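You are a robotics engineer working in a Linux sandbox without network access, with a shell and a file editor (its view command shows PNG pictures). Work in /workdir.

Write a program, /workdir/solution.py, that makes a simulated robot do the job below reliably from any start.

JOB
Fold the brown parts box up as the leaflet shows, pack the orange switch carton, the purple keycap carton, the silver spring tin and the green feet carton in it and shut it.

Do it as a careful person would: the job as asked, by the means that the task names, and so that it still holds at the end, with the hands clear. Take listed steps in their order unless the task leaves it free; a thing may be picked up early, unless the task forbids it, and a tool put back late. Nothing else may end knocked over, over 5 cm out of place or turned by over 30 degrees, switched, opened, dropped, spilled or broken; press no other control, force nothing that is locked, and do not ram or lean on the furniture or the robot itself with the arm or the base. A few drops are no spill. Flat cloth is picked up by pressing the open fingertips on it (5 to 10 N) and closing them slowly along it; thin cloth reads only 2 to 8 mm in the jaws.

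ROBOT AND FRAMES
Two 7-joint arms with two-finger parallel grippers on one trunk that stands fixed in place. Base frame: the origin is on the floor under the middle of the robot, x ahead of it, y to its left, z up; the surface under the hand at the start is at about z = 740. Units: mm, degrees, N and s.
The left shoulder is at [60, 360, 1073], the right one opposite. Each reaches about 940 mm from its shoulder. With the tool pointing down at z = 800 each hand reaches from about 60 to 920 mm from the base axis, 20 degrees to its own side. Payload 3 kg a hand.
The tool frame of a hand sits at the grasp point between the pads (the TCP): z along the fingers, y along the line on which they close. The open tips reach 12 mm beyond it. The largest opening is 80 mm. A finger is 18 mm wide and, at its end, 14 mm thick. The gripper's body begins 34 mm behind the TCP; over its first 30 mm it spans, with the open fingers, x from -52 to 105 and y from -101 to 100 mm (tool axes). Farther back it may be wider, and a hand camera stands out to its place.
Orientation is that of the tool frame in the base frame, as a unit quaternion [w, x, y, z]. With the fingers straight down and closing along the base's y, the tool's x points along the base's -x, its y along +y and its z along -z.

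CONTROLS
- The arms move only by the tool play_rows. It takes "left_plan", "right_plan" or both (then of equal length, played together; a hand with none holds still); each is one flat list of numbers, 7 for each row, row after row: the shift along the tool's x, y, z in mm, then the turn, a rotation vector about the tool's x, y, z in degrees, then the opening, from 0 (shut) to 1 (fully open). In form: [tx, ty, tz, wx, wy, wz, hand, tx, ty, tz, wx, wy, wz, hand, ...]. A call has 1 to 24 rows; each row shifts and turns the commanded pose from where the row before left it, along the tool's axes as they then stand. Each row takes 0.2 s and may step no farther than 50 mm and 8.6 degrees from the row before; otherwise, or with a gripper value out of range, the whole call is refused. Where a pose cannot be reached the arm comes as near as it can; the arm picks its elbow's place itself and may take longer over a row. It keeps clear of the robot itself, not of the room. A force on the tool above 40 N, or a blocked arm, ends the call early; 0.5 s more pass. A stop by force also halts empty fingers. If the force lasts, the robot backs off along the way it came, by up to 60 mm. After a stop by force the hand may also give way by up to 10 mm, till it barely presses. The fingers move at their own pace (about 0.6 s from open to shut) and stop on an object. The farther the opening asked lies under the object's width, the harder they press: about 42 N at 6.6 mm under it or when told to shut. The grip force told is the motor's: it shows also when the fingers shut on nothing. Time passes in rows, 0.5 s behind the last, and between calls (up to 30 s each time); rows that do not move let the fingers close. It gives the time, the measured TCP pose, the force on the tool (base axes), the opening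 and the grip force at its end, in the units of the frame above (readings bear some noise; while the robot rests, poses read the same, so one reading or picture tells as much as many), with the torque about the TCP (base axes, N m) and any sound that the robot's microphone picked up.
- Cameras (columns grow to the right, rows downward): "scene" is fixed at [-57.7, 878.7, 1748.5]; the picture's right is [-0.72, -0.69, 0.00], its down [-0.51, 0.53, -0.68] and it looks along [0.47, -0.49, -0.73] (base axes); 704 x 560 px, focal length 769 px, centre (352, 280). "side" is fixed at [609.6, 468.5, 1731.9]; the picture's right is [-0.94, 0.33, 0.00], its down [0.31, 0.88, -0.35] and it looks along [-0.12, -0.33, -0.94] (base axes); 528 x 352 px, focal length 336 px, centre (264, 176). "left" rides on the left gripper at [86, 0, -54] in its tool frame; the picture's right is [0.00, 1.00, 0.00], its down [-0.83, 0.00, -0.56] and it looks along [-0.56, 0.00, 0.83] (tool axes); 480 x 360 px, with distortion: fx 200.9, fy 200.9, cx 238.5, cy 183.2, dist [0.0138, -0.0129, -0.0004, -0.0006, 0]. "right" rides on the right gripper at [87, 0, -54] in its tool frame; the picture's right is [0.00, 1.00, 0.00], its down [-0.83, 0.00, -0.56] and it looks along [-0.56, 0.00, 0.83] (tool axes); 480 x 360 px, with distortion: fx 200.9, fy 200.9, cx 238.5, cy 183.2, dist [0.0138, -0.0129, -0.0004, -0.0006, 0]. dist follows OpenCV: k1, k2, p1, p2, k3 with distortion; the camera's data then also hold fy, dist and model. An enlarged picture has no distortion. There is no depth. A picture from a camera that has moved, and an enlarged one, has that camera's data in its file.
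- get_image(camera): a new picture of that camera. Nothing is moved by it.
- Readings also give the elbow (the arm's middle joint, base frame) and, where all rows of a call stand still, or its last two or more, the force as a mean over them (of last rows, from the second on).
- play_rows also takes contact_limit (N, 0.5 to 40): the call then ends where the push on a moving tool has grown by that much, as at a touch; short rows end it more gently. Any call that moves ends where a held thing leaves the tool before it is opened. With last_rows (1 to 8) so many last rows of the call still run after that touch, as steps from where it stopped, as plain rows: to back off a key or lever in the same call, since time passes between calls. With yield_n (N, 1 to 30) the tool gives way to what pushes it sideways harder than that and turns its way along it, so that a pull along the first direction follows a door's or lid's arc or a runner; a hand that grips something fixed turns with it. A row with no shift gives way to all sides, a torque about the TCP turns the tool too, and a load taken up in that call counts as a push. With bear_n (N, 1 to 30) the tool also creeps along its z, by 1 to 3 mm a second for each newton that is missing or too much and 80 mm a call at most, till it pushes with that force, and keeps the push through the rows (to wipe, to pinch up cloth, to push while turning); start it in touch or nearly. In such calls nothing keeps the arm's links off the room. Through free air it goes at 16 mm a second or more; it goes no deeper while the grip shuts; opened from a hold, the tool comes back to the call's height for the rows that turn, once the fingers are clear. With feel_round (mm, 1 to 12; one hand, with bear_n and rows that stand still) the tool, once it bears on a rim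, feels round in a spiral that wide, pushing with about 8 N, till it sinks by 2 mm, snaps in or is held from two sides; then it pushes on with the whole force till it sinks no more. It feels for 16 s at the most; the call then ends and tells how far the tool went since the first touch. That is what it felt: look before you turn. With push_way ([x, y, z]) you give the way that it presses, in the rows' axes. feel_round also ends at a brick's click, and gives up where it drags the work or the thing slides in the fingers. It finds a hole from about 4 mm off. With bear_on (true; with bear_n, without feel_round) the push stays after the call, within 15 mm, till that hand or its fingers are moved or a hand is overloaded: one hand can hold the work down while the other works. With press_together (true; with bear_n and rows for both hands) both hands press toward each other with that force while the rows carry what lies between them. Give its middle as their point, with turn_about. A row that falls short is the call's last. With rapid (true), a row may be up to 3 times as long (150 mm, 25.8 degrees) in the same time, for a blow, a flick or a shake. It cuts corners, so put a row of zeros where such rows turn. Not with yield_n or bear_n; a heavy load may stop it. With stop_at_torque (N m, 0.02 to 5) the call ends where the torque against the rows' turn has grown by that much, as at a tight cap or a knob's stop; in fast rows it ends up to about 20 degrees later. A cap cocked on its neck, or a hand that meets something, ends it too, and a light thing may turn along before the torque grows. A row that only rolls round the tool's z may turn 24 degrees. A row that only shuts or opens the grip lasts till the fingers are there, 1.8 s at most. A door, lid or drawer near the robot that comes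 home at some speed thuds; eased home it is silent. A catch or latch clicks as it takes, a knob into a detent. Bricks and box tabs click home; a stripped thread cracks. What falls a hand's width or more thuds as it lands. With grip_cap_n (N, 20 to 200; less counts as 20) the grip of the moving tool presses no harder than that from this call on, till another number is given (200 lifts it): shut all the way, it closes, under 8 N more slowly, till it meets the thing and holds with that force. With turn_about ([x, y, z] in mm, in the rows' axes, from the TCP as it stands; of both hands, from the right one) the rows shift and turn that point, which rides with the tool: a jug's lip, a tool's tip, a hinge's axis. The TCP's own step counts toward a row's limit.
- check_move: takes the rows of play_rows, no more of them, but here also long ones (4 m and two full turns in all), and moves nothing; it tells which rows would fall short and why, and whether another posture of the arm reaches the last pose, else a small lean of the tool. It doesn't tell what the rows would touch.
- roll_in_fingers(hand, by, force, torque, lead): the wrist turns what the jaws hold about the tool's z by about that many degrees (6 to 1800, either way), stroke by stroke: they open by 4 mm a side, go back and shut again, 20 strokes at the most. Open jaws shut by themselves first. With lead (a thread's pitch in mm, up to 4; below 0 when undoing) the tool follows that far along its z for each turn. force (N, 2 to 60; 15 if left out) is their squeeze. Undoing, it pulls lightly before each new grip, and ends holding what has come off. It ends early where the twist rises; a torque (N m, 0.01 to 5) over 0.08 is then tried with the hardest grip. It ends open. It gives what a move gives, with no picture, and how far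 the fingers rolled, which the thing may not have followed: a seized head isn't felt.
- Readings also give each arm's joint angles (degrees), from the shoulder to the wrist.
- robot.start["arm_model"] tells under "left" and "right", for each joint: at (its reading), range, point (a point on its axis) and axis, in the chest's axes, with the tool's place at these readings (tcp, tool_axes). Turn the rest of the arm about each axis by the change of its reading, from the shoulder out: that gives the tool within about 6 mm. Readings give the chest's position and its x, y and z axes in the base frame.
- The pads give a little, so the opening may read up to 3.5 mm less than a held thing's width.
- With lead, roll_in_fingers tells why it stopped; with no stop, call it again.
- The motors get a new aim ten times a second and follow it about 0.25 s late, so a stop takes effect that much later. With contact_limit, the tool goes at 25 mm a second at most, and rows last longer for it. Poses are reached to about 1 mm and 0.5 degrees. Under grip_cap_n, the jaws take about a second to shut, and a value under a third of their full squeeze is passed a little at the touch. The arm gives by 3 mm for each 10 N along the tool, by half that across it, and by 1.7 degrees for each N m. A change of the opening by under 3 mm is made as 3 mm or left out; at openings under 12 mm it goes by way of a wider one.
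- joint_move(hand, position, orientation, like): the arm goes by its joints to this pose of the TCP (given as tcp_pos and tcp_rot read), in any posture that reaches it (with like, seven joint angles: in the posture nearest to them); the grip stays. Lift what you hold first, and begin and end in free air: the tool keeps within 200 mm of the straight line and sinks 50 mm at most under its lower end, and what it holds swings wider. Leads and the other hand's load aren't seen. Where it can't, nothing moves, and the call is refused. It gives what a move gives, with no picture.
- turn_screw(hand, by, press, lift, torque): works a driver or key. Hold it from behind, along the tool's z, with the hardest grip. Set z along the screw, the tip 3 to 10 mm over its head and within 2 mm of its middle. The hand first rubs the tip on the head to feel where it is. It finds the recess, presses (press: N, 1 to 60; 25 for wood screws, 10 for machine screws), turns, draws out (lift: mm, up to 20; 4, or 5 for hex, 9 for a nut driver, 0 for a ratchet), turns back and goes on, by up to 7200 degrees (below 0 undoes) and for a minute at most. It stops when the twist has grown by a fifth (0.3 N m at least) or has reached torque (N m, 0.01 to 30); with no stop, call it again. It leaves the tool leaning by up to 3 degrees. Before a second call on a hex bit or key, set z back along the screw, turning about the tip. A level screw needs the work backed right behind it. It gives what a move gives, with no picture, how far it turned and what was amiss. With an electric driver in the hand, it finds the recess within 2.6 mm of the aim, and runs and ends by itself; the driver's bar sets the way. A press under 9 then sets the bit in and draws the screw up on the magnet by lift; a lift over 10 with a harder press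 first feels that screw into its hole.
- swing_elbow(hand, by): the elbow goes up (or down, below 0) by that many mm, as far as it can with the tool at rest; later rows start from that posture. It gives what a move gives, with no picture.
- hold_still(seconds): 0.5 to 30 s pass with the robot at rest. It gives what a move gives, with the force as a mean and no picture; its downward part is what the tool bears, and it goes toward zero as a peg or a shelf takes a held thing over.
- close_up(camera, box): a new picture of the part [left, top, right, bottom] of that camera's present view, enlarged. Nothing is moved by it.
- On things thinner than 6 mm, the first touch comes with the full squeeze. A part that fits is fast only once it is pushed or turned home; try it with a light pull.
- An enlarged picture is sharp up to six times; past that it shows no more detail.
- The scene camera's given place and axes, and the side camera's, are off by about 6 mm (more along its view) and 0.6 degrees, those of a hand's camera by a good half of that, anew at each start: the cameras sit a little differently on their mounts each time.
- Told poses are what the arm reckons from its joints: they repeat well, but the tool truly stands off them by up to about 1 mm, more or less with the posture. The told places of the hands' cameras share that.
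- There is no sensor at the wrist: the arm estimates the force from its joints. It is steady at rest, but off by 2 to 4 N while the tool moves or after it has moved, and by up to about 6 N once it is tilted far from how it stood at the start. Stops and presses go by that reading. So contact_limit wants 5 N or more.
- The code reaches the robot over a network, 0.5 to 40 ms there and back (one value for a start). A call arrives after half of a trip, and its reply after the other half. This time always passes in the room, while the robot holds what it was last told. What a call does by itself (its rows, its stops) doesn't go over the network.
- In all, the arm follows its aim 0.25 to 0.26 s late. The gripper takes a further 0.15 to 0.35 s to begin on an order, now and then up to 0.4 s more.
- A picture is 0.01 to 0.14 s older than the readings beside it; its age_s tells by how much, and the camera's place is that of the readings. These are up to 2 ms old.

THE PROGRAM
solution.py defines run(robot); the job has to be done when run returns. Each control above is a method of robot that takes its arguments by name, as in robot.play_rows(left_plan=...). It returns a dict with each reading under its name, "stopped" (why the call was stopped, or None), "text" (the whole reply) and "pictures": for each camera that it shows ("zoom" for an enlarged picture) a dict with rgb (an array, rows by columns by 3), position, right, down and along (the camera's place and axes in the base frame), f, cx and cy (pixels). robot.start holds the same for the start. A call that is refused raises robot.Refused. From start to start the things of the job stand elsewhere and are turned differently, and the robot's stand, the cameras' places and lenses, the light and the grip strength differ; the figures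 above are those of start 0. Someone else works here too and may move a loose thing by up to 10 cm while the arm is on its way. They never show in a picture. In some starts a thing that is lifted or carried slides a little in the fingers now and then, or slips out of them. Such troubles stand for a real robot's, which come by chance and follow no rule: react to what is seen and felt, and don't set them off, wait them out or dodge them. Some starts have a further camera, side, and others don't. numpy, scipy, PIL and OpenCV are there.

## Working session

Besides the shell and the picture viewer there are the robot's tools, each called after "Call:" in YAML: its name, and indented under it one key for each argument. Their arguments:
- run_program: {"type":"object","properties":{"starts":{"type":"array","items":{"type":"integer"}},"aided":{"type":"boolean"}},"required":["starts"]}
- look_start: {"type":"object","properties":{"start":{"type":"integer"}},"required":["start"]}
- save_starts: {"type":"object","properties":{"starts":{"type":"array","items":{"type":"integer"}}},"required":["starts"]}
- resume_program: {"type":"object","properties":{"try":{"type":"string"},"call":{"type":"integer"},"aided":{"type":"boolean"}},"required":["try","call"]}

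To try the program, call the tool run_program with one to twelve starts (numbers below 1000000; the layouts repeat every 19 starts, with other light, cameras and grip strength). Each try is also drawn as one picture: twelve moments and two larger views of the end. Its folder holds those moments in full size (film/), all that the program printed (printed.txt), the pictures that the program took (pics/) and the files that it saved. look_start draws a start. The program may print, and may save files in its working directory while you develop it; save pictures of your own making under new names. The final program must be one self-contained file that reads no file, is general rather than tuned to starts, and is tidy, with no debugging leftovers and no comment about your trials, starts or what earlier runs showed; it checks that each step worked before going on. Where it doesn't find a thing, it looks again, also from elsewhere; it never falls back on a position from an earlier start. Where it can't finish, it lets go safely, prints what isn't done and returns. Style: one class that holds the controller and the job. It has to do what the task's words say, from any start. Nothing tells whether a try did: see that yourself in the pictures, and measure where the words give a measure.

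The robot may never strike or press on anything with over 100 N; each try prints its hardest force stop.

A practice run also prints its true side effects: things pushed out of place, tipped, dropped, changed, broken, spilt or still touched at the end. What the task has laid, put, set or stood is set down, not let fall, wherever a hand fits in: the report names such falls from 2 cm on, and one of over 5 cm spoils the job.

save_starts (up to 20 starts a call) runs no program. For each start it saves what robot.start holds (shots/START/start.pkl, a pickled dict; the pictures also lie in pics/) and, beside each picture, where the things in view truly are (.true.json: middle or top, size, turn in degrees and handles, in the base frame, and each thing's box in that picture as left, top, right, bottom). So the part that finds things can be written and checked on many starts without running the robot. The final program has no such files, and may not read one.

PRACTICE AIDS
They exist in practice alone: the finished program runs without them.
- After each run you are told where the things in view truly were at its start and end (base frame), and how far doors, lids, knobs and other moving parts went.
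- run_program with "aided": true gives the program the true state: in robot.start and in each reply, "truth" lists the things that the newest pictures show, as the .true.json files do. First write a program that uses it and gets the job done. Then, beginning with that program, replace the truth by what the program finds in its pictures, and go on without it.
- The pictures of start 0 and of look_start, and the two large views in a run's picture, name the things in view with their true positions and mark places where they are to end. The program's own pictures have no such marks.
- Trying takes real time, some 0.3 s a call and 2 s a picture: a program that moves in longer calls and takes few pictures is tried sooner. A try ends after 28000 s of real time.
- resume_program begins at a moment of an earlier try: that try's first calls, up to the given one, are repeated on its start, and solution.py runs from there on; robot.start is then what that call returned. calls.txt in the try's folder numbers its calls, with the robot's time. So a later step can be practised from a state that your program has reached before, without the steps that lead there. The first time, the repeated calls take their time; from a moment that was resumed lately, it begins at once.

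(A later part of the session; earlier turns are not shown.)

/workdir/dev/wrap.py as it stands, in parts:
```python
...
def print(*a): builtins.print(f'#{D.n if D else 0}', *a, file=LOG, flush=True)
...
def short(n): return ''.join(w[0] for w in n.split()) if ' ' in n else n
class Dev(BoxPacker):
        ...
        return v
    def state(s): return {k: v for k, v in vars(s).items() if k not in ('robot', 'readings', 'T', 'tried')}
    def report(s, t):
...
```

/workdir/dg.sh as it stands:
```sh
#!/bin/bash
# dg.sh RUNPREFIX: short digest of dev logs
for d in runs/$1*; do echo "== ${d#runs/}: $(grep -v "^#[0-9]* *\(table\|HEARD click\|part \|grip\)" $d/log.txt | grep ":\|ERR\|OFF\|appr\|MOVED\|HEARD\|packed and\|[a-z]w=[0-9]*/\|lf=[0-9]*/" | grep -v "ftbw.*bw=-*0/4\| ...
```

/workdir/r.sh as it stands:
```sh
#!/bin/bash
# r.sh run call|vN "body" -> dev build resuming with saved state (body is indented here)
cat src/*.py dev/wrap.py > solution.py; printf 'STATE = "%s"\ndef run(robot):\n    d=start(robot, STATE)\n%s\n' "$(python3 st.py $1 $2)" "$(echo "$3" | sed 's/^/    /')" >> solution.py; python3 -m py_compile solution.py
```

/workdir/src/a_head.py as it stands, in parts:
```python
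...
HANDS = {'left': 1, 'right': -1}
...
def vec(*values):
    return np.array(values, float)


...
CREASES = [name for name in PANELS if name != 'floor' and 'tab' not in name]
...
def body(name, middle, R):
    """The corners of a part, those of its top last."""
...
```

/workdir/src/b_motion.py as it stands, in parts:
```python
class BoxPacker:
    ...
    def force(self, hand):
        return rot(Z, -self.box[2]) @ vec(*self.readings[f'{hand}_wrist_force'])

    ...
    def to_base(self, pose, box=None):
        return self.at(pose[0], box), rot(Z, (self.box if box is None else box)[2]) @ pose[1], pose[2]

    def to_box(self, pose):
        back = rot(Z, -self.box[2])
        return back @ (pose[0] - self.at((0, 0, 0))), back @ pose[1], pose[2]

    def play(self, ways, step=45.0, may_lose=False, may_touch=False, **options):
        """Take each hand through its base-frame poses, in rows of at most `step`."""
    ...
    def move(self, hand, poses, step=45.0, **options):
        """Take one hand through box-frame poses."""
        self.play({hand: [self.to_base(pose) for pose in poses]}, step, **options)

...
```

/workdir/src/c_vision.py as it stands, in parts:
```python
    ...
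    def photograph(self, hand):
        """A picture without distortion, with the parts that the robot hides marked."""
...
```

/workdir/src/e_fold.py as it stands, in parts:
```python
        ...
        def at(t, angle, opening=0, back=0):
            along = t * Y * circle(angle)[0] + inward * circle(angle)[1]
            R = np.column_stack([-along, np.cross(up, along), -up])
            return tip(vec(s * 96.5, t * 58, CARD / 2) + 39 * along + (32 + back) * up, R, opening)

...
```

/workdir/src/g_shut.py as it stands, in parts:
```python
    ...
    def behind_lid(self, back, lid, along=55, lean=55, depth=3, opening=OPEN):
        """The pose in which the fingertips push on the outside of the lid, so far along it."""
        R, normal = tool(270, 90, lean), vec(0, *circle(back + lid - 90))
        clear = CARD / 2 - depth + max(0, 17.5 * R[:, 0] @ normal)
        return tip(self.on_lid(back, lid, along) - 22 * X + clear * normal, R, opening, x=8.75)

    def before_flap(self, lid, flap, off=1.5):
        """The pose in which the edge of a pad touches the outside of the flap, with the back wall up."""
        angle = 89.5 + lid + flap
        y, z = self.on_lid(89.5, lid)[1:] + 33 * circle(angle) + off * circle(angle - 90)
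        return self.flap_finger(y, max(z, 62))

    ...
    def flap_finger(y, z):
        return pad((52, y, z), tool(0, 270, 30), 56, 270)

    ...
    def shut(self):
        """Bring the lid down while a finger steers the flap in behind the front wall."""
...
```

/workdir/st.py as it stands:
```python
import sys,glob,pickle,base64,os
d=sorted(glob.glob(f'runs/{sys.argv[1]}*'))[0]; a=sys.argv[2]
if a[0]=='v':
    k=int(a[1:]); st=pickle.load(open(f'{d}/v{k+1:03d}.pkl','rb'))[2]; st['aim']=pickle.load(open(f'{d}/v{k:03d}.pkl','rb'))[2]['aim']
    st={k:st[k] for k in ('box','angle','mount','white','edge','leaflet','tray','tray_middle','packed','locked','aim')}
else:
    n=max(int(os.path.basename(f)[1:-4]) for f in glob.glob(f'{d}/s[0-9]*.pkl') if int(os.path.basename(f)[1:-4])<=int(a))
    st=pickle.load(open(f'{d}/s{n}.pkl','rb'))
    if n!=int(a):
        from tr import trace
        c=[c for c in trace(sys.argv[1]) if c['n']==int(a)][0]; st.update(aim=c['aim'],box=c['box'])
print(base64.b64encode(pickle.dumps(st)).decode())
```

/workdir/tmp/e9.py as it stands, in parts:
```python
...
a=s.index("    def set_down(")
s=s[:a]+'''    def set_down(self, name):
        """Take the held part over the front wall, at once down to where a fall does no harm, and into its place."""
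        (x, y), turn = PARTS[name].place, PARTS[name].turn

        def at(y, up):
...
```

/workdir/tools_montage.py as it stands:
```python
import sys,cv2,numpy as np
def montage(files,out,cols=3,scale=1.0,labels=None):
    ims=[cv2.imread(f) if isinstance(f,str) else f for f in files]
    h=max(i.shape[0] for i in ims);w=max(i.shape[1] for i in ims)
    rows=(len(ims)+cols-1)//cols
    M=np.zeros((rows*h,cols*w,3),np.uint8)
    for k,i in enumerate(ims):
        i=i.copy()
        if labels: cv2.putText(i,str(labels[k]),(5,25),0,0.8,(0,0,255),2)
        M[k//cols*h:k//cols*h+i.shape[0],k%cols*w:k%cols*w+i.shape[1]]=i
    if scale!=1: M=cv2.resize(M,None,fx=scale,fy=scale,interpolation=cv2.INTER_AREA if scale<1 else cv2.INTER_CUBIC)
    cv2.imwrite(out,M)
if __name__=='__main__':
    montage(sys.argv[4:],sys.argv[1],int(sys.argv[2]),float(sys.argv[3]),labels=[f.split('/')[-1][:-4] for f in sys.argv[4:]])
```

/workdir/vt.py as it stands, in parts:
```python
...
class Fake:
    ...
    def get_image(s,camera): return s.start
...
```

```bash
cd /workdir; cp -r src src_backup_130; ./dg.sh 130 | cut -c1-900; python3 tmp/arms4.py 130 | cut -c1-110; tail -22 runs/130_start6005/log.txt | cut -c1-170
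```

```text
== 130_start6004: #42   OFF r lift_edge [-7.9  0.9 -1.8] 0.2|#268 v40 stbip [500,150,-25]  fw=89 iw=92/99|#595 v108 stbip [514,141,-25]  bw=20/88 lid=95 lf=84/90|#595 The box is folded, packed and shut.|
== 130_start6005: #542 MOVED green  [ 532. -116.  753.] [ 477. -103.  753.] -8.0 0|#542 pack the green feet carton: the green feet carton has moved|#610 v114 stbip [495,130,-24]  bw=21/49 lid=52 lf=24/11|#627 v118 stbip [500,153,-25]  bw=21/49|#635 shut the lid: stopped in row 10 (left hand): the force on the tool passed its limit at 48 N (the readings are from after the |#647 v120 stbip [499,153,-24]  bw=21/48 lf=24/8 llw=90/77 rlw=91/115|#657 shut the lid: stopped in row 10 (left hand): the force on the tool passed its limit at 49 N (the readings are from after the |#669 v124 stbip [499,153,-24]  bw=21/48 lf=24/10 llw=90/79 rlw=90/116|#679 shut the lid: stopped in row 10 (left hand): the force on the tool passed its limit at 51 N (the readings are from after the |#691 v128 stbip [499,153,-23]  bw=21/48 lf=24/10 llw=90/80 rlw=90/116|#701 shut the lid: stopped in row 10 (left hand): the 
== 130_start6006: #588 v108 stbip [518,138,-24]  bw=20/88 lid=95/89 lf=85/90|#588 The box is folded, packed and shut.|
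== 130_start6007: #41   OFF r lift_edge [-7.9  1.4  0.4] 0.0|#43   OFF r lift_edge [-7.1  0.6 -0.5] 0.2|#411 v60 rtrlw [455,181,-90]  rlw=89/95|#590 v108 stbip [501,148,-24]  bw=21/87 lid=95/90 lf=84/90|#590 The box is folded, packed and shut.|
== 130_start6012: #353   OFF r pin [ 0.1  0.7 14. ] 0.2|#589 v108 stbip [503,143,-25]  bw=20/89 lid=95/89 lf=84/90|#589 The box is folded, packed and shut.|
== 130_start6016: #42   OFF r lift_edge [-9.1  2.1 -2. ] 0.3|#44   OFF r lift_edge [-8.6  2.1 -2. ] 0.2|#589 v108 stbip [505,141,-25]  bw=20/88 lid=95 lf=85|#589 The box is folded, packed and shut.|
== 130_start6017: #304 v48 ftf [502,153,-27]  bw=42/16 lf=58/66|#588 v108 stbip [505,144,-25]  bw=20/89 lid=95/89 lf=84/90|#588 The box is folded, packed and shut.|
== 130_start6019: #67   appr r v14 [-1.9  2.  -0.1] [433 440]|#249   appr r v38 [-3.1 -0.2  0. ] [380 416]|#373   appr l v58 [3.1 1.  0. ] [127 141]|#589 v108 stbip [521,142,-24]  bw=20/88 lid=95/90 lf=84/90|#589 The box is folded, packed and shut.|
== 130_start6021: #588 v108 stbip [501,149,-24]  bw=20/88 lid=95/90 lf=84/90|#588 The box is folded, packed and shut.|
== 130_start6022: #590 v108 stbip [514,142,336]  bw=20/89 lid=95/89 lf=84/90|#590 The box is folded, packed and shut.|
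130_6004 0  | 38 #143 fold 1-1 p45,76 | 53 #388 lift 1-1 p40,28 | 68 #187 fold 1-1 p52,61 | 74 #107 wait 1-1 p
130_6005 1  | 43 #140 fold 1-1 p46,77 | 52 #383 lift 1-1 p40,29 | 76 #185 unpi 1-1 p54,59 | 81 #338 lift 1-1 p
130_6006 2  | 39 #35 lift 1-1 p26,35 | 48 #139 fold 1-1 p55,71 | 52 #382 lift 1-1 p39,28 | 67 #184 unpi 1-1 p5
130_6007 3  | 38 #141 unpi 1-1 p46,76 | 51 #384 lift 1-1 p39,27 | 72 #184 fold 1-1 p55,59 | 74 #35 lift 1-9 p1
130_6012 8  | 40 #140 unpi 1-1 p48,75 | 47 #40 lift 1-1 p34,41 | 53 #383 lift 1-1 p41,29 | 76 #184 unpi 1-1 p5
130_6016 12  | 40 #141 fold 1-1 p48,77 | 52 #383 lift 1-1 p39,27 | 74 #186 unpi 1-1 p57,60 | 74 #35 lift 1-9 p
130_6017 13  | 41 #140 unpi 1-1 p48,77 | 46 #40 lift 1-1 p32,44 | 51 #382 lift 1-1 p38,28 | 75 #184 unpi 1-1 p
130_6019 15  | 36 #139 fold 1-1 p44,75 | 51 #382 lift 1-1 p40,29 | 57 #35 lift 1-1 p38,58 | 73 #183 fold 1-1 p
130_6021 17  | 41 #140 unpi 1-1 p44,76 | 52 #382 lift 1-1 p39,29 | 72 #183 fold 1-1 p56,60 | 84 #338 lift 1-1 
130_6022 18  | 39 #141 unpi 1-1 p46,75 | 53 #384 lift 1-1 p40,28 | 69 #35 lift 1-9 p23,23 | 73 #185 unpi 1-1 p
#281 v44 ftbw [499,153,-24]  bw=-0/43
#304 v48 ftf [499,154,-24]  bw=43/17 lf=58
#321 v52 stbip [455,181,-89]  bw=16
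#366 v56 rtllw [456,182,-90]  llw=90
#410 v60 rtrlw [455,180,-89]  rlw=91
#427 v64 stbip [501,152,-25] 
#443 v68 stt [501,152,-25]  wt=90 iw=90
#542 MOVED green  [ 532. -116.  753.] [ 477. -103.  753.] -8.0 0
#542   part gre v99 NONE [ 56.  -11.6   4.1  -0.2] 
#542 pack the green feet carton: the green feet carton has moved
#610 v114 stbip [495,130,-24]  bw=21/49 lid=52 lf=24/11
#627 v118 stbip [500,153,-25]  bw=21/49
#635 KEY [('stops so far', '1, the hardest at 48 N')]
#635 shut the lid: stopped in row 10 (left hand): the force on the tool passed its limit at 48 N (the readings are from after the stop); the commanded pose is now the mea
#647 v120 stbip [499,153,-24]  bw=21/48 lf=24/8 llw=90/77 rlw=91/115
#657 shut the lid: stopped in row 10 (left hand): the force on the tool passed its limit at 49 N (the readings are from after the stop); the commanded pose is now the mea
#669 v124 stbip [499,153,-24]  bw=21/48 lf=24/10 llw=90/79 rlw=90/116
#679 shut the lid: stopped in row 10 (left hand): the force on the tool passed its limit at 51 N (the readings are from after the stop); the commanded pose is now the mea
#691 v128 stbip [499,153,-23]  bw=21/48 lf=24/10 llw=90/80 rlw=90/116
#701 shut the lid: stopped in row 10 (left hand): the force on the tool passed its limit at 48 N (the readings are from after the stop); the commanded pose is now the mea
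#713 v132 stbip [498,152,-23]  bw=21/48 lf=24/7 rlw=90/117
#715 Stopped: could not shut the lid. Not done: shut the lid.
```

```bash
cd /workdir; python3 tr.py 130_start6005 583 608 | cut -c1-150; echo; python3 tr.py 130_start6021 561 586 | cut -c1-150
```

```text
#584 raise_lid r4 [97 -55 60] lag[-0.5 0.2 -0.5] w79.6 F[-1 -1 0]
#585 raise_lid r7 [97 -55 51] lag[-0.2 0.8 7] w79.6 F[-1 -1 17]
#586 hover l24 [-22 283 192] lag[-0.3 0.7 -0.4] w31.5 F[4 0 -0]
#587 raise_lid l4 [-22 283 36] lag[0 0.5 0.3] w31.5 F[4 0 0]
#588 raise_lid l8 [-22 203 36] lag[-0.3 0.4 -0.1] w31.5 F[3 0 -1]
#589 raise_lid l24 [-22 30 84] lag[0 1.5 1.1] w31.7 F[4 2 4]
#590 raise_lid l1 [-22 27 81] lag[-0.2 1 0.5] w31.7 F[4 2 4]
#591 raise_lid r13 [97 -134 106] lag[0.6 -0 -0.8] w79.6 F[-1 -1 -1]
#592 shut r11 [52 -126 154] lag[0.2 -0.2 -0.5] w55.7 F[-1 1 0]
#593 shut l2 [-22 22 76] lag[0.5 1.4 1.4] w80.0 F[4 2 5]
#594 shut r8 [52 -44 107] lag[0.4 0.6 -0] w55.7 F[-0 -1 0]
#595 shut r14 [52 -14 86] lag[-0.1 -0.8 -0.9] w55.9 F[2 -2 0]
#596 shut l6 [-22 19 71] lag[0.7 5.2 4.2] w80.0 F[-1 9 15] r6 [52 -17 76] lag[0.5 -1 0.3] w56.4 F[1 -7 2]
#597 shut l2 [-22 17 67] lag[0.7 6.1 6.9] w80.0 F[-1 9 23]
#598 shut r20 [52 -136 154] lag[0.2 -0.3 -0.7] w55.7 F[-1 2 1]
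#599 shut l2 [-22 16 62] lag[0.3 0.4 0.1] w80.0 F[5 -0 4]
#600 shut l1 [-22 15 59] lag[0.4 0.6 0.4] w80.0 F[1 1 4]
#601 shut l1 [-22 14 56] lag[0.7 0.6 2.8] w80.0 F[1 1 8]
#602 shut l1 [-22 14 54] lag[0.8 0.9 4] w80.0 F[-0 1 15]
#603 wait hold_still
#604 shut l10 [-22 14 74] lag[-0 1 -1] w80.0 F[4 1 0]
#605 rise l2 [-22 14 120] lag[-0.6 1.4 -1.6] w80.0 F[3 1 -1]
#606 look l23 [-78 215 218] lag[0.1 1.5 -1.6] w80.0 F[0 -1 0] r23 [78 -125 218] lag[-0.3 0 -1] w79.6 F[1 1 1]

#562 raise_lid r4 [97 -55 60] lag[-0.2 -0.2 -0.2] w80.0 F[-1 -1 -2]
#563 raise_lid r7 [97 -55 51] lag[0 0.3 6.4] w80.0 F[1 -2 14]
#564 hover l24 [-22 283 192] lag[0.6 0.1 0.6] w31.9 F[-2 2 -2]
#565 raise_lid l4 [-22 283 35] lag[-0 -0.3 -0] w31.9 F[-1 4 -0]
#566 raise_lid l8 [-22 203 35] lag[-0.3 0.1 -0] w31.9 F[-1 3 -1]
#567 raise_lid l24 [-22 30 84] lag[0.3 0.4 1.2] w31.9 F[-3 4 4]
#568 raise_lid l1 [-22 27 81] lag[0.4 0.5 1.1] w31.9 F[-1 4 3]
#569 raise_lid r13 [97 -134 106] lag[0.1 -0 -0.3] w80.0 F[-0 1 -3]
#570 shut r11 [52 -126 154] lag[-0.1 0.4 -0.3] w56.0 F[1 -2 -1]
#571 shut l2 [-22 22 76] lag[0.3 0.3 0.5] w79.2 F[-1 4 3]
#572 shut r8 [52 -44 107] lag[-0.8 0.1 -0.3] w56.0 F[0 -1 0]
#573 shut r14 [52 -14 86] lag[-0.1 -1.1 -1.1] w56.3 F[-0 -5 1]
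#574 shut l6 [-22 19 71] lag[0 1 1.5] w79.5 F[-2 5 7] r6 [52 -17 76] lag[-0.2 -1.1 -2.3] w56.5 F[0 -3 -1]
#575 shut l2 [-22 17 67] lag[0.5 1.6 2.6] w79.5 F[-4 7 11]
#576 shut r20 [52 -136 154] lag[-0.1 -0 -0.5] w56.0 F[-0 0 -2]
#577 shut l2 [-22 16 62] lag[-0.1 0.9 -0.1] w79.8 F[-0 2 2]
#578 shut l1 [-22 15 59] lag[0.4 0.5 0.2] w79.5 F[-1 4 -0]
#579 shut l1 [-22 14 56] lag[0.4 0.4 1.1] w79.5 F[-1 3 4]
#580 shut l1 [-22 14 54] lag[0.2 0.8 1.1] w79.5 F[-0 3 4]
#581 wait hold_still
#582 shut l10 [-22 14 74] lag[0.2 0.2 -1.3] w79.5 F[-1 2 -1]
#583 rise l2 [-22 14 120] lag[-0.2 0.8 -1.3] w79.5 F[-1 1 -1]
#584 look l23 [-79 214 218] lag[0 0.9 -1] w79.5 F[1 1 -0] r23 [79 -124 218] lag[-0.2 -0.1 -1.3] w80.0 F[-0 -1 -0]
```

```bash
cd /workdir; cat > tmp/body.py <<'EOF'
def shot(n):
    T = {x['name'].replace('brown parts box ', ''): x for c in ('scene', 'left', 'right') for x in d.robot.get_image(camera=c).get('truth', [])}
    b = T.get('brown parts box', {})
    print('PEEK', n, d.box, b.get('centre'), b.get('yaw'), b.get('tilt'), *[f"{short(n)}={T[n]['now']:.1f}" for n in CREASES if n in T], d.force('left'), d.force('right'))
    p = d.robot.get_image(camera='scene')['pictures']['scene']; q = d.at((0, 10, 50)) - p['position']
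    u, v = p['cx'] + p['f'] * q @ p['right'] / (q @ p['along']), p['cy'] + p['f'] * q @ p['down'] / (q @ p['along'])
    cv2.imwrite(f'z{n}.png', np.asarray(d.robot.close_up(camera='scene', box=[int(u - 75), int(v - 60), int(u + 75), int(v + 60)])['pictures']['zoom']['rgb'])[..., ::-1])
    for h in HANDS: cv2.imwrite(f'{h}{n}.png', np.asarray(d.robot.get_image(camera=h)['pictures'][h]['rgb'])[..., ::-1])
shot(0)
for k, way in enumerate(np.linspace(0, 1, 7)[1:].reshape(3, 2)):
    d.play({'right': [d.to_base(d.before_flap(61.5 + 9 * t, 120 - 3 * t)) for t in way], 'left': [d.to_base(d.behind_lid(89.5, 60 + 9 * t)) for t in way]}, 6)
    shot(k + 1)
d.move('left', [d.behind_lid(89.5, lid, lean=lean) for lid, lean in ((72, 53), (74, 51))], 4); shot(4)
d.move('right', [d.flap_finger(*spot) for spot in ((-48, 62), (-62, 68), (-90, 110), (-160, 140))], 8); shot(5)
EOF
./r.sh 130_start6005 595 "$(cat tmp/body.py)"
```

```text
(no output)
```

Call:
resume_program:
  try: "130_start6005"
  call: 595
  aided: true

```text
start 6005: the program ran to its end; ended at 982 s after 47 calls; force stops 0; side effects: parts box lid is still touched; picture: runs/131_start6005/film.png
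truly, at the start (base frame, mm): brown parts box middle [487.0, 187.0, 741.0], turned 44.0 degrees; orange switch carton middle [433.0, -98.0, 754.0], turned -7.0 degrees; brown parts box inside top [486.0, 189.0, 743.0], turned 44.0 degrees; purple keycap carton middle [514.0, -190.0, 753.0], turned -14.0 degrees; silver spring tin middle [415.0, -172.0, 753.0], turned -10.0 degrees; green feet carton middle [532.0, -116.0, 753.0], turned -4.0 degrees; blue order tray middle [471.0, -144.0, 746.0], turned -10.0 degrees; brown parts box right side middle [574.0, 272.0, 741.0], turned to 0.0 degrees (shut 90.0, open 0.0); brown parts box back wall middle [427.0, 249.0, 741.0], turned to -0.0 degrees (shut 90.0, open 0.0); brown parts box right back ear middle [514.0, 333.0, 741.0], turned to 0.0 degrees (shut 90.0, open 0.0); brown parts box front wall middle [547.0, 126.0, 741.0], turned to -0.0 degrees (shut 90.0, open 0.0); brown parts box right front ear middle [635.0, 209.0, 741.0], turned to -0.0 degrees (shut 90.0, open 0.0); brown parts box wall top middle [567.0, 106.0, 741.0], turned to -0.0 degrees (shut 90.0, open 0.0); brown parts box inner wall middle [586.0, 86.0, 741.0], turned to -0.0 degrees (shut 90.0, open 0.0); brown parts box left front ear middle [461.0, 40.0, 741.0], turned to -0.0 degrees (shut 90.0, open 0.0); brown parts box lid middle [371.0, 308.0, 741.0], turned to -0.0 degrees (shut 90.0, open 0.0)
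truly, at the end (base frame, mm): brown parts box middle [501.0, 139.0, 741.0], turned -25.0 degrees; orange switch carton middle [513.0, 164.0, 753.0], turned 155.0 degrees; brown parts box inside top [501.0, 141.0, 743.0], turned -25.0 degrees; purple keycap carton middle [492.0, 122.0, 752.0], turned -24.0 degrees; silver spring tin middle [558.0, 113.0, 752.0], turned -10.0 degrees; green feet carton middle [442.0, 169.0, 752.0], turned -115.0 degrees; brown parts box lid middle [504.0, 146.0, 808.0], turned to 71.1 degrees (shut 90.0, open 0.0); brown parts box back wall middle [526.0, 195.0, 766.0], turned to 90.5 degrees (shut 90.0, open 0.0); brown parts box left back ear middle [462.0, 221.0, 766.0], turned to 90.0 degrees (shut 90.0, open 0.0); brown parts box left lid wing middle [417.0, 177.0, 792.0], turned to 90.1 degrees (shut 90.0, open 0.0); brown parts box left side middle [413.0, 180.0, 766.0], turned to 89.2 degrees (shut 90.0, open 0.0); brown parts box wall top middle [476.0, 86.0, 791.0], turned to 89.6 degrees (shut 90.0, open 0.0); brown parts box lid flap middle [473.0, 79.0, 825.0], turned to 21.5 degrees (shut 90.0, open 0.0); brown parts box inner wall middle [478.0, 90.0, 766.0], turned to 89.6 degrees (shut 90.0, open 0.0); brown parts box right back ear middle [588.0, 163.0, 766.0], turned to 90.0 degrees (shut 90.0, open 0.0); brown parts box front wall middle [475.0, 83.0, 766.0], turned to 89.4 degrees (shut 90.0, open 0.0)
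truly, parts that move: brown parts box right side turns from 90 (shut) to 0 (open) degrees: 0 at the start, 0 to 139.9 on the way, 89.2 at the end; brown parts box back wall turns from 90 (shut) to 0 (open) degrees: -0 at the start, -1.1 to 90.7 on the way, 90.5 at the end; brown parts box right back ear turns from 90 (shut) to 0 (open) degrees: 0 at the start, -11.2 to 145.9 on the way, 90 at the end; brown parts box front wall turns from 90 (shut) to 0 (open) degrees: -0 at the start, -0 to 91 on the way, 89.4 at the end; brown parts box right front ear turns from 90 (shut) to 0 (open) degrees: -0 at the start, -11.2 to 144.6 on the way, 89.6 at the end; brown parts box wall top turns from 90 (shut) to 0 (open) degrees: -0 at the start, -0 to 94.6 on the way, 89.6 at the end; brown parts box inner wall turns from 90 (shut) to 0 (open) degrees: -0 at the start, -0 to 108.3 on the way, 89.6 at the end; brown parts box left front ear turns from 90 (shut) to 0 (open) degrees: -0 at the start, -9.2 to 145.2 on the way, 89.6 at the end
```

```bash
cd /workdir; cut -c1-260 runs/131_*/log.txt; python3 - <<'EOF'
import cv2,glob
from tools_montage import montage
d=glob.glob('runs/131_*')[0]
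ims=[cv2.resize(cv2.imread(f'{d}/{n}.png'),(600,480)) for n in ('z0','z4','right0','right4')]
montage(ims,'tmp/a.png',2,1,['z0','z4','r0','r4'])
EOF
```

```text
#0 PEEK 0 [501.2 152.  -24.7] [500.0, 140.0, 741.0] -25.0 0 wt=89.6 iw=89.6 bw=90.5 lid=48.9 lf=69.7 lbe=90.0 llw=90.2 rs=89.2 rfe=89.6 rlw=91.0 [3.4 3.3 7.9] [ 2.1 -1.8  0. ]
#1 PEEK 1 [501.2 152.  -24.7] [501.0, 140.0, 741.0] -25.0 0 wt=89.6 iw=89.6 bw=90.0 lid=51.3 lf=68.9 lbe=89.6 llw=90.2 rs=89.2 rfe=89.6 rlw=91.0 [1.9 5.5 8.5] [ 1.8 -3.9  2.5]
#2 PEEK 2 [501.2 152.  -24.7] [501.0, 140.0, 741.0] -24.0 0 wt=89.6 iw=89.6 bw=88.3 lid=56.0 lf=66.0 lbe=89.5 llw=90.2 rs=89.2 rfe=89.6 rlw=91.0 [2.3 8.7 8.9] [ 1.7 -6.9  3.1]
#3 PEEK 3 [501.2 152.  -24.7] [501.0, 140.0, 741.0] -24.0 0 wt=89.6 iw=89.6 bw=89.4 lid=55.6 lf=65.3 lbe=89.5 llw=90.1 rs=89.2 rfe=89.6 rlw=91.0 [ 2.7  9.3 13.9] [ 3.  -6.5  0.3]
#4 PEEK 4 [501.2 152.  -24.7] [501.0, 140.0, 741.0] -24.0 0 wt=89.6 iw=89.6 bw=89.9 lid=55.5 lf=64.9 lbe=89.6 llw=90.1 rs=89.2 rfe=89.6 rlw=91.0 [ 0.2  8.2 22.7] [ 3.2 -7.6 -1.1]
#5 PEEK 5 [501.2 152.  -24.7] [501.0, 139.0, 741.0] -25.0 0 fw=89.4 wt=89.6 iw=89.6 bw=90.5 lid=71.1 lf=21.5 ls=89.2 lbe=90.0 llw=90.1 rbe=90.0 [ 3.5 -0.   3.4] [-0.8  0.2 -0.7]
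```

View /workdir/tmp/a.png

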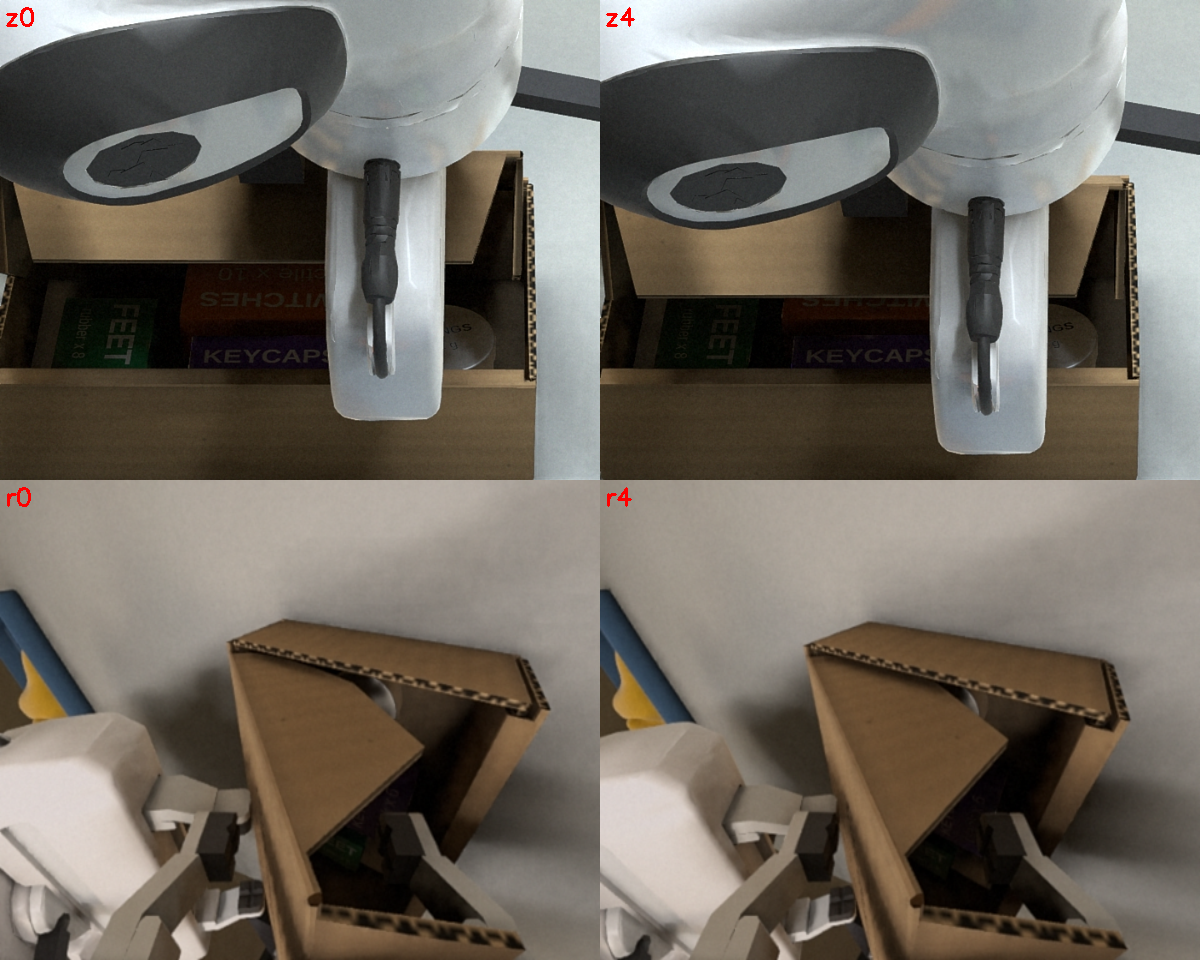

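```bash
cd /workdir; cat > tmp/body.py <<'EOF'
def shot(n):
    T = {x['name'].replace('brown parts box ', ''): x for c in ('scene', 'left', 'right') for x in d.robot.get_image(camera=c).get('truth', [])}
    b = T.get('brown parts box', {})
    print('PEEK', n, d.to_box((vec(*b['centre']), np.eye(3), 0))[0][:2], b.get('yaw'), b.get('tilt'), *[f"{short(n)}={T[n]['now']:.1f}" for n in ('back wall', 'lid', 'lid flap') if n in T], d.force('left'), d.force('right'))
mv = d.move
def move(hand, poses, *a, **k):
    for i in range(0, len(poses), 6):
        mv(hand, poses[i:i + 6], *a, **k); shot((sys._getframe(1).f_code.co_name, hand[0], i))
        if sys._getframe(1).f_code.co_name == 'shut':
            vs = [d.photograph(h) for h in HANDS]
d.move = move; d.untouched = False
with suppress(Setback): d.shut()
EOF
python3 tr.py 130_start6005 574 583 | cut -c1-100; ./r.sh 130_start6005 583 "$(cat tmp/body.py)"
```

```text
#574 pack r1 [-63 -0 88] lag[-0.1 0.5 -0.6] w79.6 F[-0 0 -0]
#576 look l18 [-78 215 218] lag[-0.8 -0.2 -0.3] w80.0 F[1 -0 -1] r18 [78 -125 218] lag[-0 0 -0.3] w7
#579 take_posture joint_move
#580 take_posture joint_move
#581 hover r8 [97 -55 122] lag[0.9 -0.1 0.3] w79.6 F[0 -0 2]
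```

Call:
resume_program:
  try: "130_start6005"
  call: 583
  aided: true

```text
start 6005: the program crashed; ended at 968 s after 47 calls; force stops 0; side effects: parts box lid is still touched; picture: runs/132_start6005/film.png
truly, at the start (base frame, mm): brown parts box middle [487.0, 187.0, 741.0], turned 44.0 degrees; orange switch carton middle [433.0, -98.0, 754.0], turned -7.0 degrees; brown parts box inside top [486.0, 189.0, 743.0], turned 44.0 degrees; purple keycap carton middle [514.0, -190.0, 753.0], turned -14.0 degrees; silver spring tin middle [415.0, -172.0, 753.0], turned -10.0 degrees; green feet carton middle [532.0, -116.0, 753.0], turned -4.0 degrees; blue order tray middle [471.0, -144.0, 746.0], turned -10.0 degrees; brown parts box right side middle [574.0, 272.0, 741.0], turned to 0.0 degrees (shut 90.0, open 0.0); brown parts box back wall middle [427.0, 249.0, 741.0], turned to -0.0 degrees (shut 90.0, open 0.0); brown parts box right back ear middle [514.0, 333.0, 741.0], turned to 0.0 degrees (shut 90.0, open 0.0); brown parts box front wall middle [547.0, 126.0, 741.0], turned to -0.0 degrees (shut 90.0, open 0.0); brown parts box right front ear middle [635.0, 209.0, 741.0], turned to -0.0 degrees (shut 90.0, open 0.0); brown parts box wall top middle [567.0, 106.0, 741.0], turned to -0.0 degrees (shut 90.0, open 0.0); brown parts box inner wall middle [586.0, 86.0, 741.0], turned to -0.0 degrees (shut 90.0, open 0.0); brown parts box left front ear middle [461.0, 40.0, 741.0], turned to -0.0 degrees (shut 90.0, open 0.0); brown parts box lid middle [371.0, 308.0, 741.0], turned to -0.0 degrees (shut 90.0, open 0.0)
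truly, at the end (base frame, mm): brown parts box middle [501.0, 150.0, 741.0], turned -25.0 degrees; orange switch carton middle [513.0, 174.0, 753.0], turned 155.0 degrees; brown parts box inside top [501.0, 152.0, 743.0], turned -25.0 degrees; purple keycap carton middle [492.0, 132.0, 752.0], turned -24.0 degrees; silver spring tin middle [558.0, 123.0, 752.0], turned -10.0 degrees; green feet carton middle [444.0, 179.0, 752.0], turned -115.0 degrees; brown parts box lid middle [508.0, 166.0, 827.0], turned to 49.5 degrees (shut 90.0, open 0.0); brown parts box back wall middle [526.0, 206.0, 766.0], turned to 90.5 degrees (shut 90.0, open 0.0); brown parts box left lid wing middle [419.0, 193.0, 815.0], turned to 90.2 degrees (shut 90.0, open 0.0); brown parts box left back ear middle [462.0, 232.0, 766.0], turned to 90.0 degrees (shut 90.0, open 0.0); brown parts box lid flap middle [482.0, 110.0, 857.0], turned to 57.3 degrees (shut 90.0, open 0.0); brown parts box left side middle [413.0, 191.0, 766.0], turned to 89.2 degrees (shut 90.0, open 0.0); brown parts box wall top middle [476.0, 97.0, 791.0], turned to 89.6 degrees (shut 90.0, open 0.0); brown parts box right back ear middle [588.0, 174.0, 766.0], turned to 90.0 degrees (shut 90.0, open 0.0); brown parts box inner wall middle [478.0, 101.0, 766.0], turned to 89.6 degrees (shut 90.0, open 0.0); brown parts box right lid wing middle [585.0, 116.0, 815.0], turned to 91.1 degrees (shut 90.0, open 0.0)
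truly, parts that move: brown parts box right side turns from 90 (shut) to 0 (open) degrees: 0 at the start, 0 to 139.9 on the way, 89.2 at the end; brown parts box back wall turns from 90 (shut) to 0 (open) degrees: -0 at the start, -1.1 to 90.7 on the way, 90.5 at the end; brown parts box right back ear turns from 90 (shut) to 0 (open) degrees: 0 at the start, -11.2 to 145.9 on the way, 90 at the end; brown parts box front wall turns from 90 (shut) to 0 (open) degrees: -0 at the start, -0 to 91 on the way, 89.4 at the end; brown parts box right front ear turns from 90 (shut) to 0 (open) degrees: -0 at the start, -11.2 to 144.6 on the way, 89.6 at the end; brown parts box wall top turns from 90 (shut) to 0 (open) degrees: -0 at the start, -0 to 94.6 on the way, 89.6 at the end; brown parts box inner wall turns from 90 (shut) to 0 (open) degrees: -0 at the start, -0 to 108.3 on the way, 89.6 at the end; brown parts box left front ear turns from 90 (shut) to 0 (open) degrees: -0 at the start, -9.2 to 145.2 on the way, 89.6 at the end
Traceback (most recent call last):
  File "solution.py", line 1661, in run
    with suppress(Setback): d.shut()
                            ~~~~~~^^
  File "solution.py", line 1465, in shut
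    self.move('right', [self.flap_finger(-150, 140)])
    ~~~~~~~~~^^^^^^^^^^^^^^^^^^^^^^^^^^^^^^^^^^^^^^^^
  File "solution.py", line 1659, in move
    vs = [d.photograph(h) for h in HANDS]
          ~~~~~~~~~~~~^^^
  File "solution.py", line 1549, in photograph
    pickle.dump((keep, s.T, s.state()), open(f'v{s.k:03d}.pkl', 'wb'))
    ~~~~~~~~~~~^^^^^^^^^^^^^^^^^^^^^^^^^^^^^^^^^^^^^^^^^^^^^^^^^^^^^^^
AttributeError: Can't get local object 'run.<locals>.move'
```

```bash
cd /workdir; cut -c1-160 runs/132_*/log.txt
```

```text
#2 PEEK ('raise_lid', 'r', 0) [ 0.2 -1. ] -25.0 0 bw=20.6 lf=57.3 [ 1.  -0.4  1.1] [-1.   0.9 -0.2]
#3 PEEK ('raise_lid', 'r', 0) [ 0.2 -1. ] -25.0 0 bw=20.5 lf=57.3 [ 0.8 -0.3  0.9] [-0.3 -0.5 16.4]
#5 PEEK ('raise_lid', 'l', 0) [ 0.2 -1. ] -25.0 0 bw=20.5 lid=-0.1 lf=57.3 [ 3.9  0.3 -1. ] [-0.4 -0.7 16. ]
#6 PEEK ('raise_lid', 'l', 0) [ 0.2 -1. ] -25.0 0 bw=20.7 lid=-0.1 lf=57.3 [ 2.8  0.5 -0.8] [-0.2 -0.1 15.8]
#7 PEEK ('raise_lid', 'l', 0) [ 0.2 -1. ] -25.0 0 bw=41.7 lid=1.4 lf=57.3 [ 3.6  0.1 -1.6] [-0.1 -0.8 16.9]
#8 PEEK ('raise_lid', 'l', 6) [ 0.2 -1. ] -25.0 0 bw=67.7 lid=4.6 lf=57.3 [ 3.9  0.2 -0.1] [-0.6 -0.5 16.4]
#9 PEEK ('raise_lid', 'l', 12) [ 0.2 -1. ] -25.0 1 bw=90.5 lid=10.3 lf=57.3 [ 4.7  2.  -0.1] [-0.6 -1.1 16.3]
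#10 PEEK ('raise_lid', 'l', 18) [-0.7 -1.4] -25.0 0 bw=90.5 lid=43.3 lf=57.3 [3.  2.9 3.9] [-0.4 -0.5 16.5]
#11 PEEK ('raise_lid', 'l', 24) [-0.7 -1.4] -25.0 0 bw=90.5 lid=49.1 lf=57.3 [1.8 3.6 2.7] [-0.4  0.1 16. ]
#12 PEEK ('raise_lid', 'r', 0) [ 0.7 -1.9] -25.0 0 bw=90.5 lid=49.5 lf=57.3 [1.8 3.2 2.7] [-0.9  0.8  0.8]
#13 PEEK ('shut', 'r', 0) [ 0.7 -1.9] -25.0 0 bw=90.5 lid=49.5 lf=57.3 [2.6 2.6 2.2] [-1.6 -0.9  0.5]
```

```bash
cd /workdir; sed -i "s/if k not in ('robot', 'readings', 'T', 'tried')}/if k not in ('robot', 'readings', 'T', 'tried') and not callable(v)}/" dev/wrap.py; python3 - <<'EOF'
s=open('tmp/body.py').read()
s=s.replace("def move(hand, poses, *a, **k):\n","def move(hand, poses, *a, **k):\n    if sys._getframe(1).f_code.co_name != 'shut': return mv(hand, poses, *a, **k)\n").replace("len(poses), 6)","len(poses), 3)").replace("i + 6","i + 3")
open('tmp/body.py','w').write(s)
EOF
./r.sh 130_start6005 583 "$(cat tmp/body.py)"
```

```text
(no output)
```

Call:
resume_program:
  try: "130_start6005"
  call: 583
  aided: true

```text
start 6005: the program ran to its end; ended at 1000 s after 103 calls; force stops 0; side effects: none; picture: runs/133_start6005/film.png
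truly, at the start (base frame, mm): brown parts box middle [487.0, 187.0, 741.0], turned 44.0 degrees; orange switch carton middle [433.0, -98.0, 754.0], turned -7.0 degrees; brown parts box inside top [486.0, 189.0, 743.0], turned 44.0 degrees; purple keycap carton middle [514.0, -190.0, 753.0], turned -14.0 degrees; silver spring tin middle [415.0, -172.0, 753.0], turned -10.0 degrees; green feet carton middle [532.0, -116.0, 753.0], turned -4.0 degrees; blue order tray middle [471.0, -144.0, 746.0], turned -10.0 degrees; brown parts box right side middle [574.0, 272.0, 741.0], turned to 0.0 degrees (shut 90.0, open 0.0); brown parts box back wall middle [427.0, 249.0, 741.0], turned to -0.0 degrees (shut 90.0, open 0.0); brown parts box right back ear middle [514.0, 333.0, 741.0], turned to 0.0 degrees (shut 90.0, open 0.0); brown parts box front wall middle [547.0, 126.0, 741.0], turned to -0.0 degrees (shut 90.0, open 0.0); brown parts box right front ear middle [635.0, 209.0, 741.0], turned to -0.0 degrees (shut 90.0, open 0.0); brown parts box wall top middle [567.0, 106.0, 741.0], turned to -0.0 degrees (shut 90.0, open 0.0); brown parts box inner wall middle [586.0, 86.0, 741.0], turned to -0.0 degrees (shut 90.0, open 0.0); brown parts box left front ear middle [461.0, 40.0, 741.0], turned to -0.0 degrees (shut 90.0, open 0.0); brown parts box lid middle [371.0, 308.0, 741.0], turned to -0.0 degrees (shut 90.0, open 0.0)
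truly, at the end (base frame, mm): brown parts box middle [500.0, 144.0, 741.0], turned -24.0 degrees; orange switch carton middle [512.0, 168.0, 753.0], turned 156.0 degrees; brown parts box inside top [501.0, 145.0, 743.0], turned -24.0 degrees; purple keycap carton middle [490.0, 126.0, 752.0], turned -24.0 degrees; silver spring tin middle [557.0, 118.0, 752.0], turned -9.0 degrees; green feet carton middle [441.0, 171.0, 752.0], turned -114.0 degrees; brown parts box lid middle [503.0, 150.0, 788.0], turned to 95.2 degrees (shut 90.0, open 0.0); brown parts box back wall middle [525.0, 201.0, 766.0], turned to 87.6 degrees (shut 90.0, open 0.0); brown parts box left back ear middle [460.0, 225.0, 766.0], turned to 89.4 degrees (shut 90.0, open 0.0); brown parts box wall top middle [476.0, 90.0, 791.0], turned to 89.6 degrees (shut 90.0, open 0.0); brown parts box left lid wing middle [418.0, 186.0, 770.0], turned to 90.1 degrees (shut 90.0, open 0.0); brown parts box left side middle [412.0, 183.0, 766.0], turned to 89.8 degrees (shut 90.0, open 0.0); brown parts box lid flap middle [480.0, 98.0, 765.0], turned to 84.4 degrees (shut 90.0, open 0.0); brown parts box inner wall middle [478.0, 94.0, 766.0], turned to 89.6 degrees (shut 90.0, open 0.0); brown parts box front wall middle [475.0, 87.0, 766.0], turned to 89.4 degrees (shut 90.0, open 0.0); brown parts box right back ear middle [587.0, 169.0, 766.0], turned to 89.4 degrees (shut 90.0, open 0.0)
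truly, parts that move: brown parts box right side turns from 90 (shut) to 0 (open) degrees: 0 at the start, 0 to 89.2 on the way, 89.2 at the end; brown parts box back wall turns from 90 (shut) to 0 (open) degrees: -0 at the start, -0 to 90.5 on the way, 87.6 at the end; brown parts box right back ear turns from 90 (shut) to 0 (open) degrees: 0 at the start, 0 to 90.1 on the way, 89.4 at the end; brown parts box front wall turns from 90 (shut) to 0 (open) degrees: -0 at the start, -0 to 89.6 on the way, 89.4 at the end; brown parts box right front ear turns from 90 (shut) to 0 (open) degrees: -0 at the start, -0 to 89.6 on the way, 89.6 at the end; brown parts box wall top turns from 90 (shut) to 0 (open) degrees: -0 at the start, -0 to 89.6 on the way, 89.6 at the end; brown parts box inner wall turns from 90 (shut) to 0 (open) degrees: -0 at the start, -0 to 89.7 on the way, 89.6 at the end; brown parts box left front ear turns from 90 (shut) to 0 (open) degrees: -0 at the start, -0 to -0 on the way, -0 at the end
```

```bash
cd /workdir; cut -c1-160 runs/133_*/log.txt
```

```text
#10 PEEK ('shut', 'r', 0) [-0.7 -1.4] -25.0 0 bw=90.5 lid=49.6 lf=57.3 [4.5 0.7 3.2] [-1.3  0.1 -0.3]
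#13 PEEK ('shut', 'l', 0) [ 1.8 -9.1] -25.0 0 bw=90.5 lid=52.8 lf=56.9 [3.6 2.  4.2] [-1.6  0.1 -0.3]
#16 PEEK ('shut', 'r', 0) [  2.2 -10. ] -25.0 0 bw=90.4 lid=53.4 lf=78.8 [4.  1.7 3.6] [ 0.6 -1.8  1.4]
#19 PEEK ('shut', 'r', 0) [ 1.8 -9.1] -25.0 0 bw=89.6 lid=55.9 lf=90.4 [4.4 1.8 0.5] [ 0.4 -0.8  1.2]
#22 PEEK ('shut', 'r', 3) [ 2.7 -8.6] -24.0 0 bw=88.6 lid=58.4 lf=97.9 [4.4 2.1 0.8] [ 0.3 -1.9  1.7]
#25 PEEK ('shut', 'r', 6) [ 2.3 -7.7] -24.0 0 bw=87.9 lid=59.8 lf=109.5 [4.2 2.5 0.8] [ 0.3 -1.5  2. ]
#28 PEEK ('shut', 'r', 9) [ 2.3 -7.7] -24.0 0 bw=87.3 lid=61.1 lf=119.9 [5.5 3.1 3. ] [-0.2 -1.7  1.5]
#31 PEEK ('shut', 'r', 12) [ 2.3 -7.7] -24.0 0 bw=87.4 lid=61.0 lf=124.9 [5.6 3.  3.3] [-0.5 -2.3  1.5]
#35 PEEK ('shut', 'l', 0) [ 2.3 -7.7] -24.0 0 bw=89.3 lid=69.3 lf=127.8 [ 2.8  2.1 11.3] [-0.8 -1.9 -1.6]
#38 PEEK ('shut', 'r', 0) [ 2.3 -7.7] -24.0 0 bw=89.4 lid=73.7 lf=98.2 [3.8 1.  4.9] [-0.8 -0.2 -0.2]
#41 PEEK ('shut', 'r', 3) [ 2.3 -7.7] -24.0 0 bw=89.1 lid=74.3 lf=97.9 [4.4 1.2 3.8] [-0.2 -1.1 -0.5]
#44 PEEK ('shut', 'l', 0) [ 2.3 -7.7] -24.0 0 bw=88.9 lid=82.6 lf=95.0 [4.5 0.9 4.2] [-0.1 -1.3 -0.2]
#47 PEEK ('shut', 'l', 0) [ 2.3 -7.7] -24.0 0 bw=87.8 lid=89.5 lf=89.8 [3.3 2.1 2.1] [ 0.2 -1.1  0. ]
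#50 PEEK ('shut', 'l', 0) [ 2.3 -7.7] -24.0 0 bw=87.9 lid=92.5 lf=87.2 [3.6 2.3 3.5] [ 0.1 -1.1 -0.2]
#53 PEEK ('shut', 'l', 0) [ 2.3 -7.7] -24.0 0 bw=88.0 lid=94.1 lf=85.7 [2.1 0.7 7.4] [ 0.2 -1.1 -0.1]
```

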